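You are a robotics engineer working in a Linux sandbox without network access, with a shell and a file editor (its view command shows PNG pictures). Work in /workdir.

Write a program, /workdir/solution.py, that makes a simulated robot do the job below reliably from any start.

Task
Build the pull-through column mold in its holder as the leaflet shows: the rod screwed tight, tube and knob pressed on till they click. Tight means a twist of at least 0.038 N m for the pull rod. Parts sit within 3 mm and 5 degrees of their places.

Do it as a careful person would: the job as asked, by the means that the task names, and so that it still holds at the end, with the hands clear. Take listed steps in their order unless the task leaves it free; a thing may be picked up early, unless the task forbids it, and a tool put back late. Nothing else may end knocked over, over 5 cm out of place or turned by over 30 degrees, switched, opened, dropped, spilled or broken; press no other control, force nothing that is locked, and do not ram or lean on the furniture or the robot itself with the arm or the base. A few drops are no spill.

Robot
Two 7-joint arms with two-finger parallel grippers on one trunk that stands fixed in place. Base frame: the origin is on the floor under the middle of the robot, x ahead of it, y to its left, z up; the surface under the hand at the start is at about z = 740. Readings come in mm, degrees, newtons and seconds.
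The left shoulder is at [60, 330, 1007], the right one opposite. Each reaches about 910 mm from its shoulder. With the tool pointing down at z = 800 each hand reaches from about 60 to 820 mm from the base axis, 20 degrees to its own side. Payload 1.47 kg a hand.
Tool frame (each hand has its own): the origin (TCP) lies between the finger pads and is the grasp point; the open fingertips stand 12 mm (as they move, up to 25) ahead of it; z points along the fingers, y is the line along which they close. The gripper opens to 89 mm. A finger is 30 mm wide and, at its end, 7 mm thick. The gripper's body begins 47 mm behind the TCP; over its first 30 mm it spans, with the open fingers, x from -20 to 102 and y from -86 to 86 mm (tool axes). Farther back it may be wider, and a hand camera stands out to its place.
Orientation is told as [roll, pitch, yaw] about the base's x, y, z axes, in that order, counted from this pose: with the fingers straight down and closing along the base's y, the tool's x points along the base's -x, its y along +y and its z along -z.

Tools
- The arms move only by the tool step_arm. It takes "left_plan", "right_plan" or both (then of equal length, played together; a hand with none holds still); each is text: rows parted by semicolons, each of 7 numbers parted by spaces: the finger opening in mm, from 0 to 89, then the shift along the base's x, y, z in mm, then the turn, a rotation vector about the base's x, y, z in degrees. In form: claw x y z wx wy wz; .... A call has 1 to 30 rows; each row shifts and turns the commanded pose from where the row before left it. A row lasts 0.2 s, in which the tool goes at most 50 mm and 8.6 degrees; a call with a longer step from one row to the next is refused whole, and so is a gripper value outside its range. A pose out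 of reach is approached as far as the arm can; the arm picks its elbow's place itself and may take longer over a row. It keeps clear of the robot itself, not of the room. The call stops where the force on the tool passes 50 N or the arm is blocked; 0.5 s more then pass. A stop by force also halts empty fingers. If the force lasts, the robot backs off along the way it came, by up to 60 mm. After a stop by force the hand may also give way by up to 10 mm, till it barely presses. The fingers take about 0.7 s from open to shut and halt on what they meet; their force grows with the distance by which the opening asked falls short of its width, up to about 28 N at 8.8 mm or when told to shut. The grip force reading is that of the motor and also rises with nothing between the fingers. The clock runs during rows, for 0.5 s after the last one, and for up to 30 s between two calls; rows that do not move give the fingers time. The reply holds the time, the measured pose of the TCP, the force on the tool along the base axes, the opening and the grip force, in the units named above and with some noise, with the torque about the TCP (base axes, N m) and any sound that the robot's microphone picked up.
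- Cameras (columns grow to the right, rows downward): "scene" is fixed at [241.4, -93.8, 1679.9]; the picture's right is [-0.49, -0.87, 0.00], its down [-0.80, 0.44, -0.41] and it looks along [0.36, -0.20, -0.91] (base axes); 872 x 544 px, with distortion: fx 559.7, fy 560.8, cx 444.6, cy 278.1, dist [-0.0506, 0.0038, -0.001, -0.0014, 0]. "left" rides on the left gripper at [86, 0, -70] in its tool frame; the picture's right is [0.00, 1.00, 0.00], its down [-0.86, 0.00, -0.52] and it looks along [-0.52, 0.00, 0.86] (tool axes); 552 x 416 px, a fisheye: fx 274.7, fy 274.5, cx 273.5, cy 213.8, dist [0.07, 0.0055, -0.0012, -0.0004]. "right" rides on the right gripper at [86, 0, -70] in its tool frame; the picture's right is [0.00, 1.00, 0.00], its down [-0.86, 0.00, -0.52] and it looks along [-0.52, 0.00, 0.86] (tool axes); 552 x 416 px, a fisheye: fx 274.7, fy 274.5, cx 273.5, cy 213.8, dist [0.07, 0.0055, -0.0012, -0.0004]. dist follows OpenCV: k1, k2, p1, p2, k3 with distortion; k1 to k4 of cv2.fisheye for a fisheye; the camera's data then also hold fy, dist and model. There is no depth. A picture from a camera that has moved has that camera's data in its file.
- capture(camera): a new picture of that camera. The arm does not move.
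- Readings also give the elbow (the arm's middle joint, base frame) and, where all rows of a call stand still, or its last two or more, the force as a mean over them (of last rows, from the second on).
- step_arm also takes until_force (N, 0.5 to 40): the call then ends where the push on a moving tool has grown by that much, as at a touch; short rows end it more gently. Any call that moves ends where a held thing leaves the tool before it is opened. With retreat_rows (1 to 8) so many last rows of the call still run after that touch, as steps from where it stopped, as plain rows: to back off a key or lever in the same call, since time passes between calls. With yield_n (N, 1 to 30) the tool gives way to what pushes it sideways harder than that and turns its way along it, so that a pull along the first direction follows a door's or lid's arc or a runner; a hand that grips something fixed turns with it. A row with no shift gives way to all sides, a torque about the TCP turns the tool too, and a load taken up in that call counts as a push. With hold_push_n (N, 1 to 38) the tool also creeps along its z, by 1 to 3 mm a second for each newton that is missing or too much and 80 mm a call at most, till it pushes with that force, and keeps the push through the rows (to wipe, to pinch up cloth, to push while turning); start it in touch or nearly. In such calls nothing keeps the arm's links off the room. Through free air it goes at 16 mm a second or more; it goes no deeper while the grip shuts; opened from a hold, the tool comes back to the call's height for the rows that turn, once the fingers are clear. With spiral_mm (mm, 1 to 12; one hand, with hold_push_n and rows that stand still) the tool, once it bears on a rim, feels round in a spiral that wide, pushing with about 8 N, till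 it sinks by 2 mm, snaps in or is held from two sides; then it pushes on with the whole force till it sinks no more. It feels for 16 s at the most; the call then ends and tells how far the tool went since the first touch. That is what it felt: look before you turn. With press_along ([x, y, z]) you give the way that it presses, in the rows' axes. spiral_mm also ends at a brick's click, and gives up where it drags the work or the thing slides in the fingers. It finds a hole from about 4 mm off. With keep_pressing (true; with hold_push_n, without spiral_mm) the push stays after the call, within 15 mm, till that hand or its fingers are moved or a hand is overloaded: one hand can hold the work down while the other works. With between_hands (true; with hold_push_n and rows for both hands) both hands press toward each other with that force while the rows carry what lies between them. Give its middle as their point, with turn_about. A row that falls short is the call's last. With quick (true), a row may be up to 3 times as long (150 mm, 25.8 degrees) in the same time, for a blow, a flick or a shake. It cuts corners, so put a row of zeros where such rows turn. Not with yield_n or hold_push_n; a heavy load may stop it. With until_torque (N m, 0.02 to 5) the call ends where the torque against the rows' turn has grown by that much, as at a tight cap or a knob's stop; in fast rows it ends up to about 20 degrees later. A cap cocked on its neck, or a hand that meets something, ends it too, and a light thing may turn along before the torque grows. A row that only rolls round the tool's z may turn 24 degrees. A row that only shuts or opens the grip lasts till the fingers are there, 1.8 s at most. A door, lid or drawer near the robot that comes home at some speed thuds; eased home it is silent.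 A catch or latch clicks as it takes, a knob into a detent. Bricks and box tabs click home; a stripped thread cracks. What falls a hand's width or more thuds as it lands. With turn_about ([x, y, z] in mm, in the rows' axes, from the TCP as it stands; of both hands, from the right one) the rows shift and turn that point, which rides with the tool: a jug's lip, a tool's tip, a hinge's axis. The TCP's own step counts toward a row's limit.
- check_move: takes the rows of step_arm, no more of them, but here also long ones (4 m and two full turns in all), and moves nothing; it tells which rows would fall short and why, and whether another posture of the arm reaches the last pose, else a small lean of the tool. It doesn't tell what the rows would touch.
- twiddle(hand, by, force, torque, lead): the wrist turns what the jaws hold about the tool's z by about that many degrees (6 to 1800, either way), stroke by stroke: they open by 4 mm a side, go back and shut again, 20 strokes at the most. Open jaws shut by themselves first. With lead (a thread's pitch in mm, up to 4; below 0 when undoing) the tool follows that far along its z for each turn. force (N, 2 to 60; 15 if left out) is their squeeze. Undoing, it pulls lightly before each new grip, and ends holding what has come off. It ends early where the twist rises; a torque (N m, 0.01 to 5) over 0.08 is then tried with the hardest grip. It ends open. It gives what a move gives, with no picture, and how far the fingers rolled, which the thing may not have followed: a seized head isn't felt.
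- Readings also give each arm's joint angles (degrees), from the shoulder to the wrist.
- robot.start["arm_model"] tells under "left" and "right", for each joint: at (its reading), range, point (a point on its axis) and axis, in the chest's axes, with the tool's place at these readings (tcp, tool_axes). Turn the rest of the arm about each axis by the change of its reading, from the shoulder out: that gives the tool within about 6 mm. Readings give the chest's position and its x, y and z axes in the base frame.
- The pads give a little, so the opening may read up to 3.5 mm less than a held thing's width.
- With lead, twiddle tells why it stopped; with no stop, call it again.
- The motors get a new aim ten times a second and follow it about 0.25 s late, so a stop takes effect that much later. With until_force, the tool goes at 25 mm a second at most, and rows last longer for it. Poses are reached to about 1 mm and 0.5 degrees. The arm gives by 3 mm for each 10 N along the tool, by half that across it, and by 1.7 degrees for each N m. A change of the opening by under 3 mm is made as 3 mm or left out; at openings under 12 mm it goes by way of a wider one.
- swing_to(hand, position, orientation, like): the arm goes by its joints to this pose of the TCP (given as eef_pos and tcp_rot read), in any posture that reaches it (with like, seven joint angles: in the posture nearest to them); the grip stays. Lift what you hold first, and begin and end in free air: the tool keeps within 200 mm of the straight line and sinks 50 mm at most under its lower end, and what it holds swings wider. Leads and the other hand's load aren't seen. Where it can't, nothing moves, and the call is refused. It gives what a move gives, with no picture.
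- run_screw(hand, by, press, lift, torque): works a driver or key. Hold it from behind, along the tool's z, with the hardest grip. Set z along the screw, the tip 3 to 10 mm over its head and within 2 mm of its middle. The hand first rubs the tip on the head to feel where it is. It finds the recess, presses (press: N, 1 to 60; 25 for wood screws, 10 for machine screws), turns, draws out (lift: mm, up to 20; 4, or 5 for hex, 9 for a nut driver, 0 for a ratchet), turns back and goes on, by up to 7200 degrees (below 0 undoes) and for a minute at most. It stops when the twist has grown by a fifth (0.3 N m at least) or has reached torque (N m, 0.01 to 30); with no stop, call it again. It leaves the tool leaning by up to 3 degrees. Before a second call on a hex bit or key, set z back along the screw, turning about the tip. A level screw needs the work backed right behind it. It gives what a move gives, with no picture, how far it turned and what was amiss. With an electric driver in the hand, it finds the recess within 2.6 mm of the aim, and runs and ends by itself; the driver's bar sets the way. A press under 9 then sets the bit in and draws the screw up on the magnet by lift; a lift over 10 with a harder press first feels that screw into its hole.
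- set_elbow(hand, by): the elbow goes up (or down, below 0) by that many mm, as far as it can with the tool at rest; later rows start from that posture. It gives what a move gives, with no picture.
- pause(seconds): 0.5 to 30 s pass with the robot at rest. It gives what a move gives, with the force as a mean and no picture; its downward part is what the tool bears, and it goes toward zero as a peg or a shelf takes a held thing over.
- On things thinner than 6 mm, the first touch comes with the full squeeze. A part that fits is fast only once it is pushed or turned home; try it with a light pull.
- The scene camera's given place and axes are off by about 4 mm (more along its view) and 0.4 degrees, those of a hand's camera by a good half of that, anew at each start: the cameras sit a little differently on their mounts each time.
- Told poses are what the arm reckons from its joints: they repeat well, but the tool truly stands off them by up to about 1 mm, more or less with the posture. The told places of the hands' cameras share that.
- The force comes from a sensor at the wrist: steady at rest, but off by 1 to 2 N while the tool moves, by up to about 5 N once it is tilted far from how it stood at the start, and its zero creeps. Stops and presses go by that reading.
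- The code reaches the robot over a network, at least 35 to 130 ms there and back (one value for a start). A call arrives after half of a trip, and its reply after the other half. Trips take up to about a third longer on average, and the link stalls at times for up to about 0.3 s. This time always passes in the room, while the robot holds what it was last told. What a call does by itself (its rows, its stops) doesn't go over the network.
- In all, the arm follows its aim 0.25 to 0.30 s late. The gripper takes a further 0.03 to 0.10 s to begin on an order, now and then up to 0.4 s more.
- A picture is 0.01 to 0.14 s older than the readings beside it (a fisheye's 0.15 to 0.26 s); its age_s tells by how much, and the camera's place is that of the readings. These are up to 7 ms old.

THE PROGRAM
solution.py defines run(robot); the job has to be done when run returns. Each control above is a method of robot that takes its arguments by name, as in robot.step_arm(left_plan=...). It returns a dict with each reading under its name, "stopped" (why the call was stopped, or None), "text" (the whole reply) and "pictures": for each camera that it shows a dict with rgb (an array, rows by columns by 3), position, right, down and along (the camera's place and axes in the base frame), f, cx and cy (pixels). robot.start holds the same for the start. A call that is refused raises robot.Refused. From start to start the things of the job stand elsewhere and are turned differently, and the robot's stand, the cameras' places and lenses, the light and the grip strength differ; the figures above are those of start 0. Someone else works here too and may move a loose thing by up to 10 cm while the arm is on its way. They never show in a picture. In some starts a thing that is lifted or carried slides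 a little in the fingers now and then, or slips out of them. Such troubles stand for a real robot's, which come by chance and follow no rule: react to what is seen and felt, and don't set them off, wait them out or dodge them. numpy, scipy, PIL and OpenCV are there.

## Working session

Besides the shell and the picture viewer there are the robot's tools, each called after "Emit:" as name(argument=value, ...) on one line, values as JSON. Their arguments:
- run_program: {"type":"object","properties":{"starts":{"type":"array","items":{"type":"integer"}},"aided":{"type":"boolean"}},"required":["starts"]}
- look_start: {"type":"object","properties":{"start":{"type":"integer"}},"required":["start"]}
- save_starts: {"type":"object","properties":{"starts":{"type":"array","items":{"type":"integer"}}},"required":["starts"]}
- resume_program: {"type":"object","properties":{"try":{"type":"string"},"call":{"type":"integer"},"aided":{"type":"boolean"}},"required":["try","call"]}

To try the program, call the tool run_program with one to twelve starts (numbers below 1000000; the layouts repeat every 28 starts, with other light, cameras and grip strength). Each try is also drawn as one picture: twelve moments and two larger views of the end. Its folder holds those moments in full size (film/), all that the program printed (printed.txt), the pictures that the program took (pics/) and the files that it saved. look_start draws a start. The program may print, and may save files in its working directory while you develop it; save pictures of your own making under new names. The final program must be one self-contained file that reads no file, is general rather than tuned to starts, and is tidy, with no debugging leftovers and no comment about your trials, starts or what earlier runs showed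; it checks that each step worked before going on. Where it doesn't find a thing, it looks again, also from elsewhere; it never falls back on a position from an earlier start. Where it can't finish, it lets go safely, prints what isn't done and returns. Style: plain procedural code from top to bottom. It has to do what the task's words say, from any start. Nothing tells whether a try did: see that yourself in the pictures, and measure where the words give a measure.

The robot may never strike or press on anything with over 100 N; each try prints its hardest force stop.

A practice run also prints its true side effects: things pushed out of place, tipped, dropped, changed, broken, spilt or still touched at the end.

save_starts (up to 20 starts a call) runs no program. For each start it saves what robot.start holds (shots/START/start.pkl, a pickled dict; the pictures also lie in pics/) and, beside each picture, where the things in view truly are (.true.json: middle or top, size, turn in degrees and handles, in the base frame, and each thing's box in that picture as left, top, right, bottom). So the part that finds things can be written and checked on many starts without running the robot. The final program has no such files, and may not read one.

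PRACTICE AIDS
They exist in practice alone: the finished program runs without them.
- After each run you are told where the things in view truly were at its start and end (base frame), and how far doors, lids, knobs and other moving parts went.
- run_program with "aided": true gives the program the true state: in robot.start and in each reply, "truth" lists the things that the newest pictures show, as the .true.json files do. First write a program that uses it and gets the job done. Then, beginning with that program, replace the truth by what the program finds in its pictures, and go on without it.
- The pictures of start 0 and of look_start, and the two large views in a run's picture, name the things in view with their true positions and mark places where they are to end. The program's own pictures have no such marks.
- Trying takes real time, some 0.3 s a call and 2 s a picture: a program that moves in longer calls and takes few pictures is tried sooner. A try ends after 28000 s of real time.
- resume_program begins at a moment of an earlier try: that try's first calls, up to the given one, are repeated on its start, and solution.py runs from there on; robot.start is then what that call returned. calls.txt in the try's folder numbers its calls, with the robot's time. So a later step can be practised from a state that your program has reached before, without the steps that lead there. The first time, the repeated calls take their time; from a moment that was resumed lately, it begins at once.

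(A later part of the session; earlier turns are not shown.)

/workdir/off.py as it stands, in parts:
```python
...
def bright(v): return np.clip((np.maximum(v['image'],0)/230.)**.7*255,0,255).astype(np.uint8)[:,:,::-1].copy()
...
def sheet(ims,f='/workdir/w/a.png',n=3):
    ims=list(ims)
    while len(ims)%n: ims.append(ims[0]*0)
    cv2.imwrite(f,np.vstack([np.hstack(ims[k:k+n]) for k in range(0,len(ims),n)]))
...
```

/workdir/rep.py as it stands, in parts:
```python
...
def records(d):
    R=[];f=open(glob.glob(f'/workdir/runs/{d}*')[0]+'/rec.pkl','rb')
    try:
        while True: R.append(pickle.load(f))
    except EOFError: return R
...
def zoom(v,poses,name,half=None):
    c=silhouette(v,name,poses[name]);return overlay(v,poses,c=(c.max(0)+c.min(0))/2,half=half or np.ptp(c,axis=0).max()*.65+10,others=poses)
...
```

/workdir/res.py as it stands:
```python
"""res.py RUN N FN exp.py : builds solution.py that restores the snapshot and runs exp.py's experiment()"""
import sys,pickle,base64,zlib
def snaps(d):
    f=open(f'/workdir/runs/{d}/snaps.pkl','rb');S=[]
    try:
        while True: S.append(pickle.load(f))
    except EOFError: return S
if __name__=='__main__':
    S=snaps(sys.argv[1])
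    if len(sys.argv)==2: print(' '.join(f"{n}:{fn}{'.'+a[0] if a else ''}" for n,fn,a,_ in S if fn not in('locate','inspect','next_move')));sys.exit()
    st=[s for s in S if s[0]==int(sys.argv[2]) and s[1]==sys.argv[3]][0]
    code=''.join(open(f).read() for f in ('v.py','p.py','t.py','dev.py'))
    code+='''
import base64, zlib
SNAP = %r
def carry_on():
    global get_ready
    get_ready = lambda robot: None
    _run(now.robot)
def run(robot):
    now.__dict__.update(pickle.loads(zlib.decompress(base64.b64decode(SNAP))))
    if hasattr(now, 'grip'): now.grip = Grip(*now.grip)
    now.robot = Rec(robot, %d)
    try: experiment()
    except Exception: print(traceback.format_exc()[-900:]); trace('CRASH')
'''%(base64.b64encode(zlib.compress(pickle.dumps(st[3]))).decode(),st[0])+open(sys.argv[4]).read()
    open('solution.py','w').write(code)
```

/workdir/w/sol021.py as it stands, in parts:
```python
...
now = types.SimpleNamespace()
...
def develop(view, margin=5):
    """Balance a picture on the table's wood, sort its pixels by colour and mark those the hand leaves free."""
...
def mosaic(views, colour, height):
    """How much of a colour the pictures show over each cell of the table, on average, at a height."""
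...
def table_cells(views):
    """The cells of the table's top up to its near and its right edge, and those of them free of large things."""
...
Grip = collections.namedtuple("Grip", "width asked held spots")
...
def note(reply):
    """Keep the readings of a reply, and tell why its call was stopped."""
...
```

Emit:
resume_program(try="021_start6", call=163)

```text
start 6: the program ran to its end; ended at 496 s after 55 calls; force stops 0; side effects: none; picture: runs/022_start6/film.png
truly, at the start (base frame, mm): foot cup middle [671.0, -443.0, 752.0], turned -120.0 degrees; pattern screen middle [428.0, -332.0, 750.0], turned -29.0 degrees; guide lid middle [594.0, -90.0, 748.0], turned -45.0 degrees; pouring cone middle [506.0, -295.0, 762.0], turned 34.0 degrees; pull rod middle [567.0, -441.0, 821.0], turned 87.0 degrees; square tube middle [404.0, -163.0, 765.0], turned 175.0 degrees; pull knob middle [548.0, -182.0, 751.0], turned -41.0 degrees; dripper middle [483.0, 60.0, 752.0], turned 90.0 degrees; bottle cap middle [543.0, 30.0, 755.0], turned 90.0 degrees; parts block middle [566.0, -473.0, 755.0], turned -93.0 degrees; dripper middle [483.0, 120.0, 752.0], turned 90.0 degrees; bottle cap middle [608.0, 30.0, 755.0], turned 90.0 degrees; dripper middle [483.0, 180.0, 752.0], turned 90.0 degrees; bottle cap middle [673.0, 30.0, 755.0], turned 90.0 degrees
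truly, at the end (base frame, mm): foot cup middle [588.0, -280.0, 762.0], turned -90.0 degrees; pattern screen middle [588.0, -280.0, 765.0], turned 1.0 degrees; guide lid middle [594.0, -90.0, 748.0], turned -45.0 degrees; pouring cone middle [506.0, -295.0, 762.0], turned 34.0 degrees; pull rod middle [588.0, -280.0, 843.0], turned 89.0 degrees; square tube middle [588.0, -280.0, 809.0], turned -90.0 degrees; pull knob middle [548.0, -182.0, 751.0], turned -41.0 degrees; parts block middle [566.0, -473.0, 755.0], turned -93.0 degrees; column mold leaflet middle [871.0, -292.0, 873.0], turned -88.0 degrees; rosemary scent bottle middle [498.0, 395.0, 788.0], turned -87.0 degrees; bottle cap middle [608.0, 30.0, 755.0], turned 90.0 degrees; bottle cap middle [543.0, 30.0, 755.0], turned 90.0 degrees; bottle cap middle [673.0, 30.0, 755.0], turned 90.0 degrees; spearmint scent bottle middle [588.0, 415.0, 788.0], turned -86.0 degrees; dripper middle [483.0, 60.0, 752.0], turned 90.0 degrees; dripper middle [483.0, 180.0, 752.0], turned 90.0 degrees
A 44 -0.25 15 407.0 [0.30 0.20 -1.70 -0.10 -0.78 -0.21] [-13.00 -2.30 43.80] [-0.38, 0.94, -0.19] 44.3 14.0 snap 
   pause 408.6 [0.40 0.60 -1.80 -0.00 -0.92 -0.21] [-11.50 -2.30 41.50] [-0.5, 0.89, -0.19] 44.6 9.7 None 
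   up 410.2 [0.00 0.80 -1.10 0.40 -0.21 -0.21] [0.20 0.10 2.40] [-0.03, -0.01, 0.0] 43.9 0.0 None stopped in row 6 (right hand): the held thing left
A 44 -0.4 15 425.2 [-0.80 -1.10 -2.70 0.00 -0.14 -0.71] [-10.50 -3.70 41.10] [-0.21, 0.63, -0.14] 49.7 14.7 None 
   pause 426.7 [-0.80 -1.00 -2.70 0.00 -0.00 -0.71] [-10.30 -3.70 41.10] [-0.21, 0.66, -0.14] 49.7 13.9 None 
   up 428.6 [-0.50 0.10 0.40 0.40 -0.00 0.14] [0.20 0.30 -0.50] [-0.04, 0.02, 0.0] 43.6 0.0 None stopped in row 6 (right hand): the held thing left
A 44 -0.12 30 446.8 [1.90 0.50 -3.40 -0.10 0.07 -1.06] [-9.00 -2.50 39.30] [-0.11, 0.52, -0.01] 48.2 14.9 None 
   pause 448.3 [2.10 0.40 -3.50 -0.10 0.14 -0.85] [-9.60 -1.50 40.30] [-0.02, 0.55, 0.01] 48.2 15.3 None 
   up 450.3 [-0.40 -0.20 0.00 -0.10 -0.07 -0.07] [0.20 -0.50 0.70] [0.02, 0.01, 0.0] 43.2 0.0 None stopped in row 6 (right hand): the held thing left
A 38 -0.25 15 465.6 [0.80 -0.20 -1.60 -0.20 -0.07 -0.21] [-13.30 -2.40 43.30] [-0.34, 0.89, 0.03] 42.1 11.7 None 
   pause 467.2 [0.90 -0.50 -1.80 -0.30 0.07 -0.21] [-13.80 -2.40 43.50] [-0.31, 0.85, -0.19] 42.1 12.2 None 
   up 469.0 [0.20 0.50 0.20 0.00 0.14 0.00] [-0.20 0.00 0.10] [-0.01, -0.03, -0.01] 38.2 0.1 None stopped in row 6 (right hand): the held thing left
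C 482.6 [1.40 -0.10 -0.50 -0.10 -0.14 0.28] [-14.30 -1.20 37.00] [-0.27, 0.75, -0.02] 42.8 12.0 None 
   pause 484.1 [1.40 -0.10 -0.50 -0.10 -0.14 0.28] [-14.30 -1.20 37.00] [-0.27, 0.75, -0.02] 42.8 12.1 None
```

```bash
cd /workdir && for a in "2 screen" "8 screen" "11 screen" "13 lid" "14 cone" "9 cone"; do set -- $a; echo "== $a"; grep "stock $2\|locate $2\|gripped $2\|MISHAP\|load $2" runs/021_start$1/log.txt | cut -c1-130 | head -9; done
```

```text
== 2 screen
31 stock screen 1.65 ([774.38 -230.44 748.51] 0.89 75.49)
65 locate screen [0.38 1.37 0.12] [0.38 -0.05 -0.23] 0.92 1.61 [0.81]
69 gripped screen 0.00 22.50 [0.70 0.50 0.00] [-4.90 -0.16 1.66]
71 MISHAP the fingers did not close on the screen
90 stock screen 1.60 ([777.84 -130.91 747.19] 0.42 79.05)
94 locate screen [-0.27 0.01 0.13] [0.19 0.05 0.47] 1.00 1.31 [0.79]
98 gripped screen 14.40 28.10 [-0.90 1.10 3.00] [9.20 0.41 6.93]
102 load screen [2.61 -0.51 -1.36] [0.33 0.17 -0.21] 0.76
107 load screen [-0.31 -0.00 0.02] [0.00 -0.04 -0.00] 0.77
== 8 screen
30 stock screen 1.56 ([370.79 -376.66 750.02] 1.75 75.67)
60 locate screen [-0.78 -0.19 -0.08] [0.03 0.32 -0.38] 0.85 1.41 [0.71]
64 gripped screen 0.00 22.50 [0.30 -0.20 0.10] [-5.95 -0.19 1.08]
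66 MISHAP the fingers did not close on the screen
85 stock screen 1.57 ([327.40 -456.20 749.40] 0.65 70.59)
89 locate screen [-1.05 0.34 0.03] [0.05 0.24 0.35] 0.90 1.55 [0.76]
93 gripped screen 14.80 27.50 [0.40 0.00 0.10] [-5.27 0.60 1.66]
97 load screen [0.33 -0.34 0.06] [0.02 0.00 -0.02] 0.87
108 load screen [-0.11 -0.05 -0.05] [-0.00 -0.01 0.00] 0.88
== 11 screen
30 stock screen 1.37 ([502.46 -223.29 748.42] 2.11 1.40)
66 locate screen [-0.20 0.55 0.12] [0.29 -0.00 -0.21] 0.75 1.16 [0.81]
70 gripped screen 0.00 22.40 [0.10 0.40 0.50] [0.54 -0.23 -0.10]
72 MISHAP the fingers did not close on the screen
91 stock screen 1.32 ([446.13 -224.78 747.74] 0.67 -2.76)
94 locate screen [-1.20 0.18 0.17] [0.22 0.19 2.06] 0.80 1.27 [0.85]
98 gripped screen 14.80 27.70 [0.10 0.30 0.30] [1.02 0.58 -0.08]
102 load screen [-0.40 -0.24 -0.10] [0.01 0.01 -0.01] 0.68
109 load screen [-0.19 -0.09 -0.11] [0.00 -0.00 -0.01] 0.41
== 13 lid
30 stock lid 1.73 ([703.10 -406.66 746.05] 0.53 62.66)
192 locate lid [-0.11 -0.99 0.13] [-0.09 0.14 -0.06] 0.96 1.40 [0.83]
196 gripped lid 0.00 21.20 [0.50 -0.40 -0.10] [0.22 -0.18 -0.85]
198 MISHAP the fingers did not close on the lid
217 stock lid 1.85 ([735.64 -476.10 746.12] 0.43 60.91)
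220 locate lid [-0.18 -0.72 0.11] [-0.12 0.29 0.40] 0.93 1.33 [0.83]
224 gripped lid 49.90 27.70 [0.30 -0.30 0.20] [-0.39 0.48 -0.10]
228 load lid [-0.39 -0.45 5.47] [-0.01 0.42 -0.28] 0.85
232 load lid [0.05 -0.03 -0.00] [0.01 0.00 -0.01] 0.85
== 14 cone
30 stock cone 2.00 ([548.00 -280.06 761.55] 0.77 2.73)
220 locate cone [-0.06 0.23 0.44] [0.33 0.17 -0.02] 0.88 2.24 [0.77]
224 gripped cone 47.50 0.00 [0.50 -0.40 -0.10] [0.01 -0.67 0.09]
226 MISHAP the fingers did not close on the cone
245 stock cone 1.66 ([581.05 -185.87 761.03] 0.28 -0.36)
248 locate cone [0.05 0.20 0.49] [0.02 0.44 -0.04] 0.88 2.25 [0.82]
252 gripped cone 49.20 9.40 [0.20 -0.50 0.10] [0.37 0.30 0.06]
256 load cone [-0.53 -0.14 0.15] [0.00 0.02 0.00] 0.78
264 load cone [-0.05 -0.02 0.09] [0.01 0.03 0.00] 0.77
== 9 cone
30 stock cone 1.83 ([759.11 -470.71 762.42] 0.24 -3.34)
224 locate cone [-0.69 0.13 -0.01] [-0.01 -0.05 -0.00] 0.14 -0.69 [-0.16]
224 MISHAP the cone is no longer where it was
242 stock cone 1.53 ([760.82 -371.01 756.92] 61.94 -98.97)
246 locate cone [-0.59 -0.32 0.57] [-0.41 0.08 1.30] 0.53 0.86 [0.69]
250 gripped cone 50.10 8.70 [-0.40 -0.70 1.20] [6.26 -0.85 3.16]
254 load cone [0.00 0.22 -0.04] [0.03 -0.01 0.02] 0.53
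260 load cone [-0.14 0.16 0.13] [0.03 0.00 0.02] 0.64
```

```bash
cd /workdir && grep -v " route \| rim \| feel \| press \| inf None" runs/021_start3/log.txt | awk '$1>=135' | grep -v "stock \(block\|cone\)" | cut -c1-165
```

```text
135 locate tube [1.07 -0.40 0.30] [0.02 0.23 -0.01] 0.95 1.06 [0.73]
139 gripped tube 50.00 27.90 [0.20 0.60 0.00] [-3.72 0.26 4.01]
143 load tube [-0.06 -0.21 -0.49] [-0.03 0.04 -0.03] 0.94
148 load tube [0.07 -0.01 -0.05] [-0.02 0.02 0.01] 0.98
153 load tube [-1.08 -0.02 0.37] [-0.01 -0.05 -0.00] 0.76
153 seated tube 5.35 [0.30 0.50 1.00]
162 near_seat tube [-0.30 -0.46 -1.04] [-0.28 -0.56 -0.82] (0.85 0.45) 1.36 [0.63]
172 HEARD snap
173 STOP stopped in row 5 (right hand): the held thing left the tool; the commanded pose is now the measured one
180 near_seat tube [1.35 -1.30 -2.31] [-0.64 -0.98 -0.25] (0.87 0.42) 1.28 [0.63]
180 plan lid 1.05 ([592.50 -569.39 771.19 203.84 -0.54 0.02] 64 [587.81 -279.78 885.21 179.93 0.00 -0.00] 64 [0.00 0.00 31.58])
183 locate lid [-0.06 -0.15 0.04] [0.04 0.08 -0.00] 0.97 1.43 [0.83]
187 gripped lid 50.00 28.00 [0.40 0.30 -0.30] [-0.04 0.26 0.27]
189 STOP stopped in row 12 (right hand): the held thing left the tool; the commanded pose is now the measured one
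189 HEARD thud
189 MISHAP the lid has slipped from the fingers
208 near_seat lid [0.55 1.40 -1.00] [0.31 0.13 0.02] (0.59 0.43) 0.57 [-0.05]
208 stock lid 1.68 ([523.71 -434.99 747.04] 179.60 -65.38)
208 stock knob 1.45 ([554.68 -92.21 749.84] 0.18 4.37)
208 plan lid 17.64 ([523.58 -434.98 766.62 152.34 -0.01 -0.40] 64 [496.14 -572.00 768.40 180.00 0.00 0.40] 64 [0.00 0.00 -11.58])
212 locate lid [-0.26 0.45 0.33] [0.09 0.15 -0.07] 0.66 1.44 [0.77]
216 gripped lid 50.00 28.40 [0.60 0.30 0.10] [-0.15 -0.42 -0.24]
220 slid? 0.52 0.52 [-0.23 0.30 0.08] [-0.07 -0.48 0.12]
220 slid? 0.52 0.46 [-0.90 0.31 1.35] [-0.12 0.88 -0.03]
220 load lid [-0.08 0.28 -0.10] [-0.03 -0.07 0.04] 0.52
244 near_seat lid [-0.35 -1.07 2.87] [0.29 0.14 0.22] (0.37 0.43) 0.21 [-0.01]
244 stock lid 2.01 ([496.12 -571.77 747.05] 179.62 95.16)
244 stock knob 1.43 ([554.66 -91.62 749.49] 0.11 -8.18)
244 plan lid 17.30 ([496.03 -571.87 766.63 179.43 0.28 -0.26] 64 [408.00 -688.13 768.40 180.00 0.38 0.00] 64 [0.00 0.00 -11.58])
247 locate lid [-0.14 -0.17 0.19] [-0.09 0.10 0.15] 0.64 1.33 [0.84]
251 gripped lid 50.00 28.30 [0.60 0.30 -0.30] [0.33 0.41 -0.01]
255 slid? 0.50 0.51 [0.04 -0.32 0.16] [0.08 -0.50 0.07]
255 slid? 0.50 0.35 [-1.85 0.09 3.79] [-0.07 -6.58 -0.14]
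255 load lid [0.12 -0.29 0.02] [0.02 -0.06 -0.02] 0.50
279 near_seat lid [-0.50 -1.00 3.03] [0.46 0.45 -0.09] (0.37 0.41) 0.16 [-0.01]
279 stock lid 2.10 ([407.39 -688.34 746.74] 179.70 100.02)
279 stock knob 1.44 ([554.30 -91.73 749.29] 0.12 -8.45)
279 plan lid 17.29 ([407.33 -688.42 766.32 180.39 0.23 -0.19] 64 [508.10 -552.00 768.36 180.00 0.00 0.30] 64 [0.00 0.00 -11.58])
282 locate lid [0.60 0.15 0.28] [-0.03 0.01 -0.22] 0.63 1.28 [0.84]
286 gripped lid 50.00 27.60 [0.70 -0.10 0.00] [0.23 0.16 0.21]
290 slid? 0.49 0.52 [-0.28 -0.14 -0.14] [-0.03 -0.49 0.06]
290 slid? 0.49 0.52 [-0.50 -0.15 0.14] [-0.04 -0.76 0.07]
290 load lid [-0.21 -0.12 -0.24] [-0.01 -0.08 0.01] 0.49
314 near_seat lid [-0.31 -0.93 3.99] [-0.37 0.85 -0.05] (0.36 0.39) 0.12 [-0.01]
314 stock lid 1.97 ([508.09 -551.91 746.98] 179.67 44.78)
314 stock knob 1.42 ([554.25 -91.89 749.36] 0.10 -4.75)
314 plan lid 17.30 ([507.98 -551.95 766.56 179.83 0.13 -0.31] 64 [424.11 -672.00 768.38 180.00 0.00 0.33] 64 [0.00 0.00 -11.58])
317 locate lid [0.02 0.12 0.18] [-0.06 0.03 0.07] 0.63 1.31 [0.84]
321 gripped lid 50.00 27.90 [0.90 0.00 -0.40] [0.52 0.52 -0.04]
325 slid? 0.48 0.49 [-0.38 -0.50 -0.07] [0.14 -0.15 -0.13]
325 slid? 0.48 0.49 [-0.38 -0.50 -0.07] [0.14 -0.15 -0.13]
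325 load lid [-0.33 -0.46 -0.11] [0.04 -0.02 -0.04] 0.48
349 near_seat lid [-0.50 -1.01 2.68] [0.52 0.50 -0.01] (0.33 0.43) 0.19 [-0.01]
349 stock lid 1.92 ([424.67 -671.96 747.01] 179.71 -73.07)
349 stock knob 1.40 ([554.20 -91.83 749.40] 0.12 -4.28)
349 plan lid 17.28 ([424.75 -672.02 766.58 180.07 0.17 0.23] 64 [512.10 -548.00 768.36 180.00 0.00 0.29] 64 [0.00 0.00 -11.58])
352 locate lid [0.26 0.38 0.20] [-0.00 0.20 0.01] 0.63 1.27 [0.85]
356 gripped lid 50.00 28.00 [0.50 0.00 -0.10] [-0.63 -0.17 -0.07]
358 STOP stopped in row 6 (right hand): the held thing left the tool; the commanded pose is now the measured one
358 MISHAP the lid has slipped from the fingers
377 near_seat lid [0.31 -0.33 -1.90] [0.75 0.13 -0.13] (0.62 0.49) 0.60 [-0.01]
377 stock lid 1.89 ([507.84 -556.26 747.32] 179.74 -69.27)
377 stock knob 0.99 ([668.92 31.40 751.87] 0.14 -3.60)
377 stock knob 0.99 ([668.92 31.40 751.87] 0.14 -3.60)
377 plan lid 14.34 ([496.64 -557.87 766.94 188.51 8.71 -59.57] 64 [439.66 -676.00 776.71 180.00 0.00 30.00] 64 [-11.25 0.00 -11.66])
380 locate lid [0.36 -0.51 0.10] [-0.01 -0.26 -0.15] 0.78 1.95 [0.83]
384 gripped lid 50.00 28.00 [1.00 0.10 -0.10] [5.30 0.37 9.74]
388 slid? 0.41 0.41 [3.27 0.30 -2.50] [-0.03 0.11 0.15]
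388 slid? 0.41 0.37 [12.30 -0.35 -7.47] [0.05 -15.08 -0.07]
388 load lid [0.47 -0.21 0.27] [0.01 0.02 -0.01] 0.41
414 near_seat lid [-0.49 -0.97 3.13] [0.17 0.30 0.08] (0.33 0.40) 0.13 [-0.01]
414 stock lid 2.00 ([419.52 -675.72 764.43] 90.05 179.28)
414 stock knob 1.43 ([554.11 -91.77 749.51] 0.09 -8.72)
414 plan lid 7.73 ([391.72 -675.40 769.41 179.32 -0.47 -45.05] 64 [587.82 -274.78 889.44 269.93 -45.00 0.06] 64 [-5.00 0.00 35.80])
417 locate lid [0.42 0.15 -0.17] [-0.04 -0.02 0.37] 0.86 1.35 [0.85]
421 gripped lid 50.00 27.60 [0.80 0.20 0.00] [-3.98 0.13 3.20]
425 load lid [0.38 -0.05 0.28] [-0.01 0.15 -0.00] 0.98
429 load lid [0.04 0.01 -0.02] [-0.01 0.07 0.01] 0.99
434 load lid [-0.01 0.01 0.06] [0.01 0.03 -0.01] 0.98
434 seated lid -0.81 [0.50 0.00 0.40]
443 near_seat lid [0.34 -0.04 -0.43] [-0.27 -0.38 0.03] (0.82 0.82) 0.99 [0.84]
443 plan cone 1.89 ([466.08 -426.35 776.71 204.74 33.18 -36.11] 65.40 [592.13 -282.28 912.62 150.00 7.50 12.99] 65.40 [-4.82 0.00 56.99])
446 locate cone [0.03 0.03 0.21] [-0.28 0.37 0.26] 0.82 2.02 [0.77]
450 gripped cone 50.00 9.80 [1.20 -0.20 0.10] [-4.71 0.11 1.98]
454 slid? 0.56 0.65 [-1.72 0.16 1.74] [-0.30 -1.16 0.08]
454 slid? 0.56 0.22 [13.01 -0.05 -6.10] [-0.02 26.29 0.01]
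454 load cone [0.16 -0.00 0.11] [-0.02 -0.04 0.01] 0.56
462 load cone [0.08 -0.01 0.13] [-0.03 -0.02 0.01] 0.60
462 seated cone -0.93 [0.90 0.00 0.10]
471 near_seat cone [-0.07 0.33 -0.37] [0.48 0.44 -0.01] (0.62 0.23 0.17) 1.12 [0.59]
471 plan knob 0.77 ([554.10 -91.75 769.43 186.28 -0.08 -0.03] 37.70 [588.15 -280.44 942.58 180.30 0.00 -0.00] 37.70 [0.00 0.00 30.93])
474 locate knob [-0.10 -0.02 -0.02] [-0.00 -0.15 0.01] 0.66 0.93 [0.68]
478 gripped knob 23.20 28.40 [1.00 0.00 -0.10] [0.58 -0.28 -0.12]
480 STOP stopped in row 5 (right hand): the held thing left the tool; the commanded pose is now the measured one
480 HEARD thud
480 MISHAP the knob has slipped from the fingers
499 near_seat knob [0.25 -0.25 8.13] [0.16 -0.00 0.00] (0.27 0.31) -0.05 [-0.06]
499 stock knob 1.50 ([718.46 -9.87 749.50] 0.05 -3.45)
499 plan knob 1.54 ([712.54 -9.53 772.65 176.55 -0.86 -14.96] 37.70 [582.21 -280.47 945.80 180.30 0.08 -15.00] 37.70 [5.93 0.00 34.14])
502 locate knob [-0.06 0.35 -0.00] [-0.06 -0.13 -0.02] 0.56 0.67 [0.70]
506 gripped knob 23.60 28.00 [1.10 0.00 0.40] [5.22 -0.53 1.49]
510 slid? 0.36 0.47 [-0.63 0.13 1.79] [0.07 1.83 0.02]
510 slid? 0.36 0.29 [-7.00 0.00 -4.13] [0.01 29.18 0.00]
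510 load knob [0.22 -0.00 0.09] [0.00 0.02 0.00] 0.36
517 slid? 0.41 0.59 [-0.13 0.25 1.01] [-0.02 2.42 -0.01]
517 slid? 0.59 0.36 [-8.23 0.01 1.20] [0.03 -21.84 0.02]
517 load knob [-0.13 0.25 1.01] [-0.02 2.42 -0.01] 0.59
517 seated knob -2.68 [1.10 0.10 0.40]
526 near_seat knob [0.06 -0.33 -0.95] [-0.25 0.18 0.00] (0.44 0.28) 0.29 [0.35]
537 HEARD snap
545 near_seat knob [0.46 -0.26 -1.73] [-0.28 0.07 -0.01] (0.42 0.24) 0.24 [0.35]
```

```bash
cd /workdir && cat >> rep.py <<'E'
from res import snaps
def restore(d,n,fn=None):
    st=[s for s in snaps(d) if s[0]==n and fn in (None,s[1])][0][3]
    now.__dict__.update(pickle.loads(pickle.dumps(st)))
    if hasattr(now,'grip'): now.grip=Grip(*now.grip)
def caps(R,a,b):
    n0=R[0][1].get('n',0);return [n for n in range(a,b+1) if 0<n-n0<len(R) and R[n-n0][0]=='capture']
def view_at(R,n):
    n-=R[0][1].get('n',0);note(R[n-1][2]);v=dict(R[n][2]['pictures']['right'],tool=now.tool,opening=now.opening);develop(v);return v
E
cat > k9.py <<'E'
from rep import *
d='021_start3';R=records(d);restore(d,377,'take_stock')
V=[view_at(R,n) for n in caps(R,359,377)]
table,floor=table_cells(V)
ims=[bright(v) for v in V[:3]]
im=np.zeros((416,552,3),np.uint8);m=cv2.resize(np.dstack([table*120,floor*120,mosaic(V,'black',755)*255]).astype(np.uint8)[::-1,::-1],None,fx=1.7,fy=1.7);im[:m.shape[0],:m.shape[1]]=m;ims.append(im)
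restore(d,545,'recover')
for n in (523,526): ims.append(cv2.resize(zoom(view_at(R,n),now.poses,'knob'),(552,416)))
sheet(ims)
E
python k9.py
```

```text
(no output)
```

View /workdir/w/a.png

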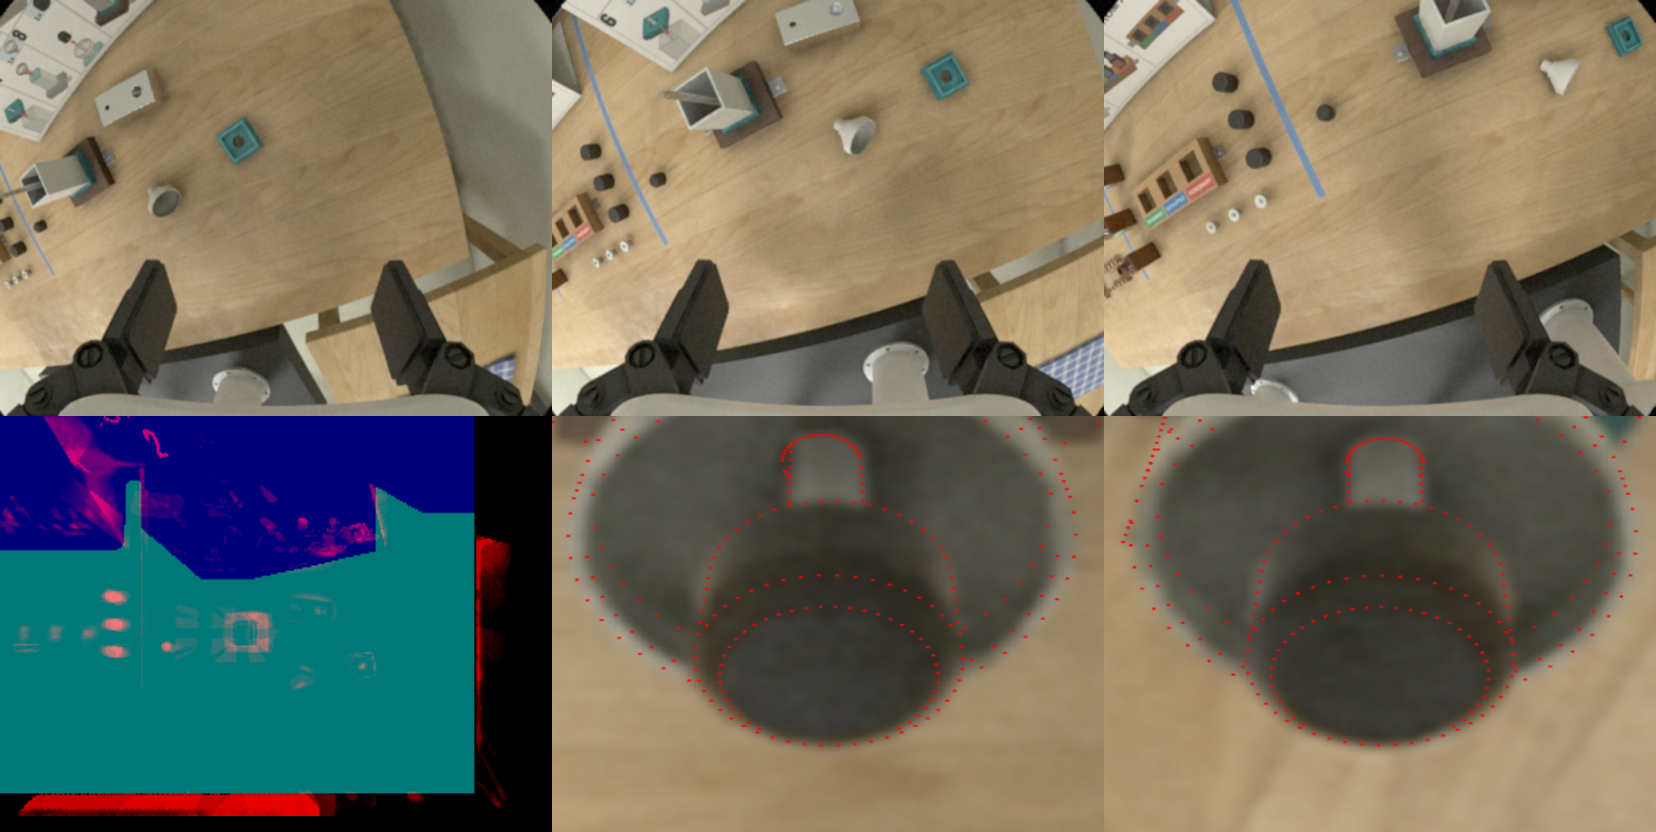

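```bash
cd /workdir; ls; cat mk.sh; wc -l v.py p.py t.py dev.py
```

```text
cam.py
dev.py
dims.py
e1.py
e10.py
e11.py
e12.py
e13.py
e14.py
e2.py
e3.py
e4.py
e5.py
e6.py
e7.py
e8.py
e9.py
fit0.py
g1.py
g2.py
g3.py
g4.py
g5.py
g6.py
g7.py
g8.py
h1.py
h10.py
h2.py
h3.py
h4.py
h5.py
h6.py
h7.py
h8.py
h9.py
k1.py
k2.py
k3.py
k4.py
k5.py
k6.py
k7.py
k8.py
k9.py
lib0.py
lib1.py
mk.sh
mont.py
off.py
p.py
pics
rep.py
res.py
runs
shots
show.sh
solution.py
start0
summ.py
t.py
v.py
w
x1.py
#!/bin/bash
cat "$@" > /workdir/solution.py
  492 v.py
  224 p.py
  452 t.py
   37 dev.py
 1205 total
```

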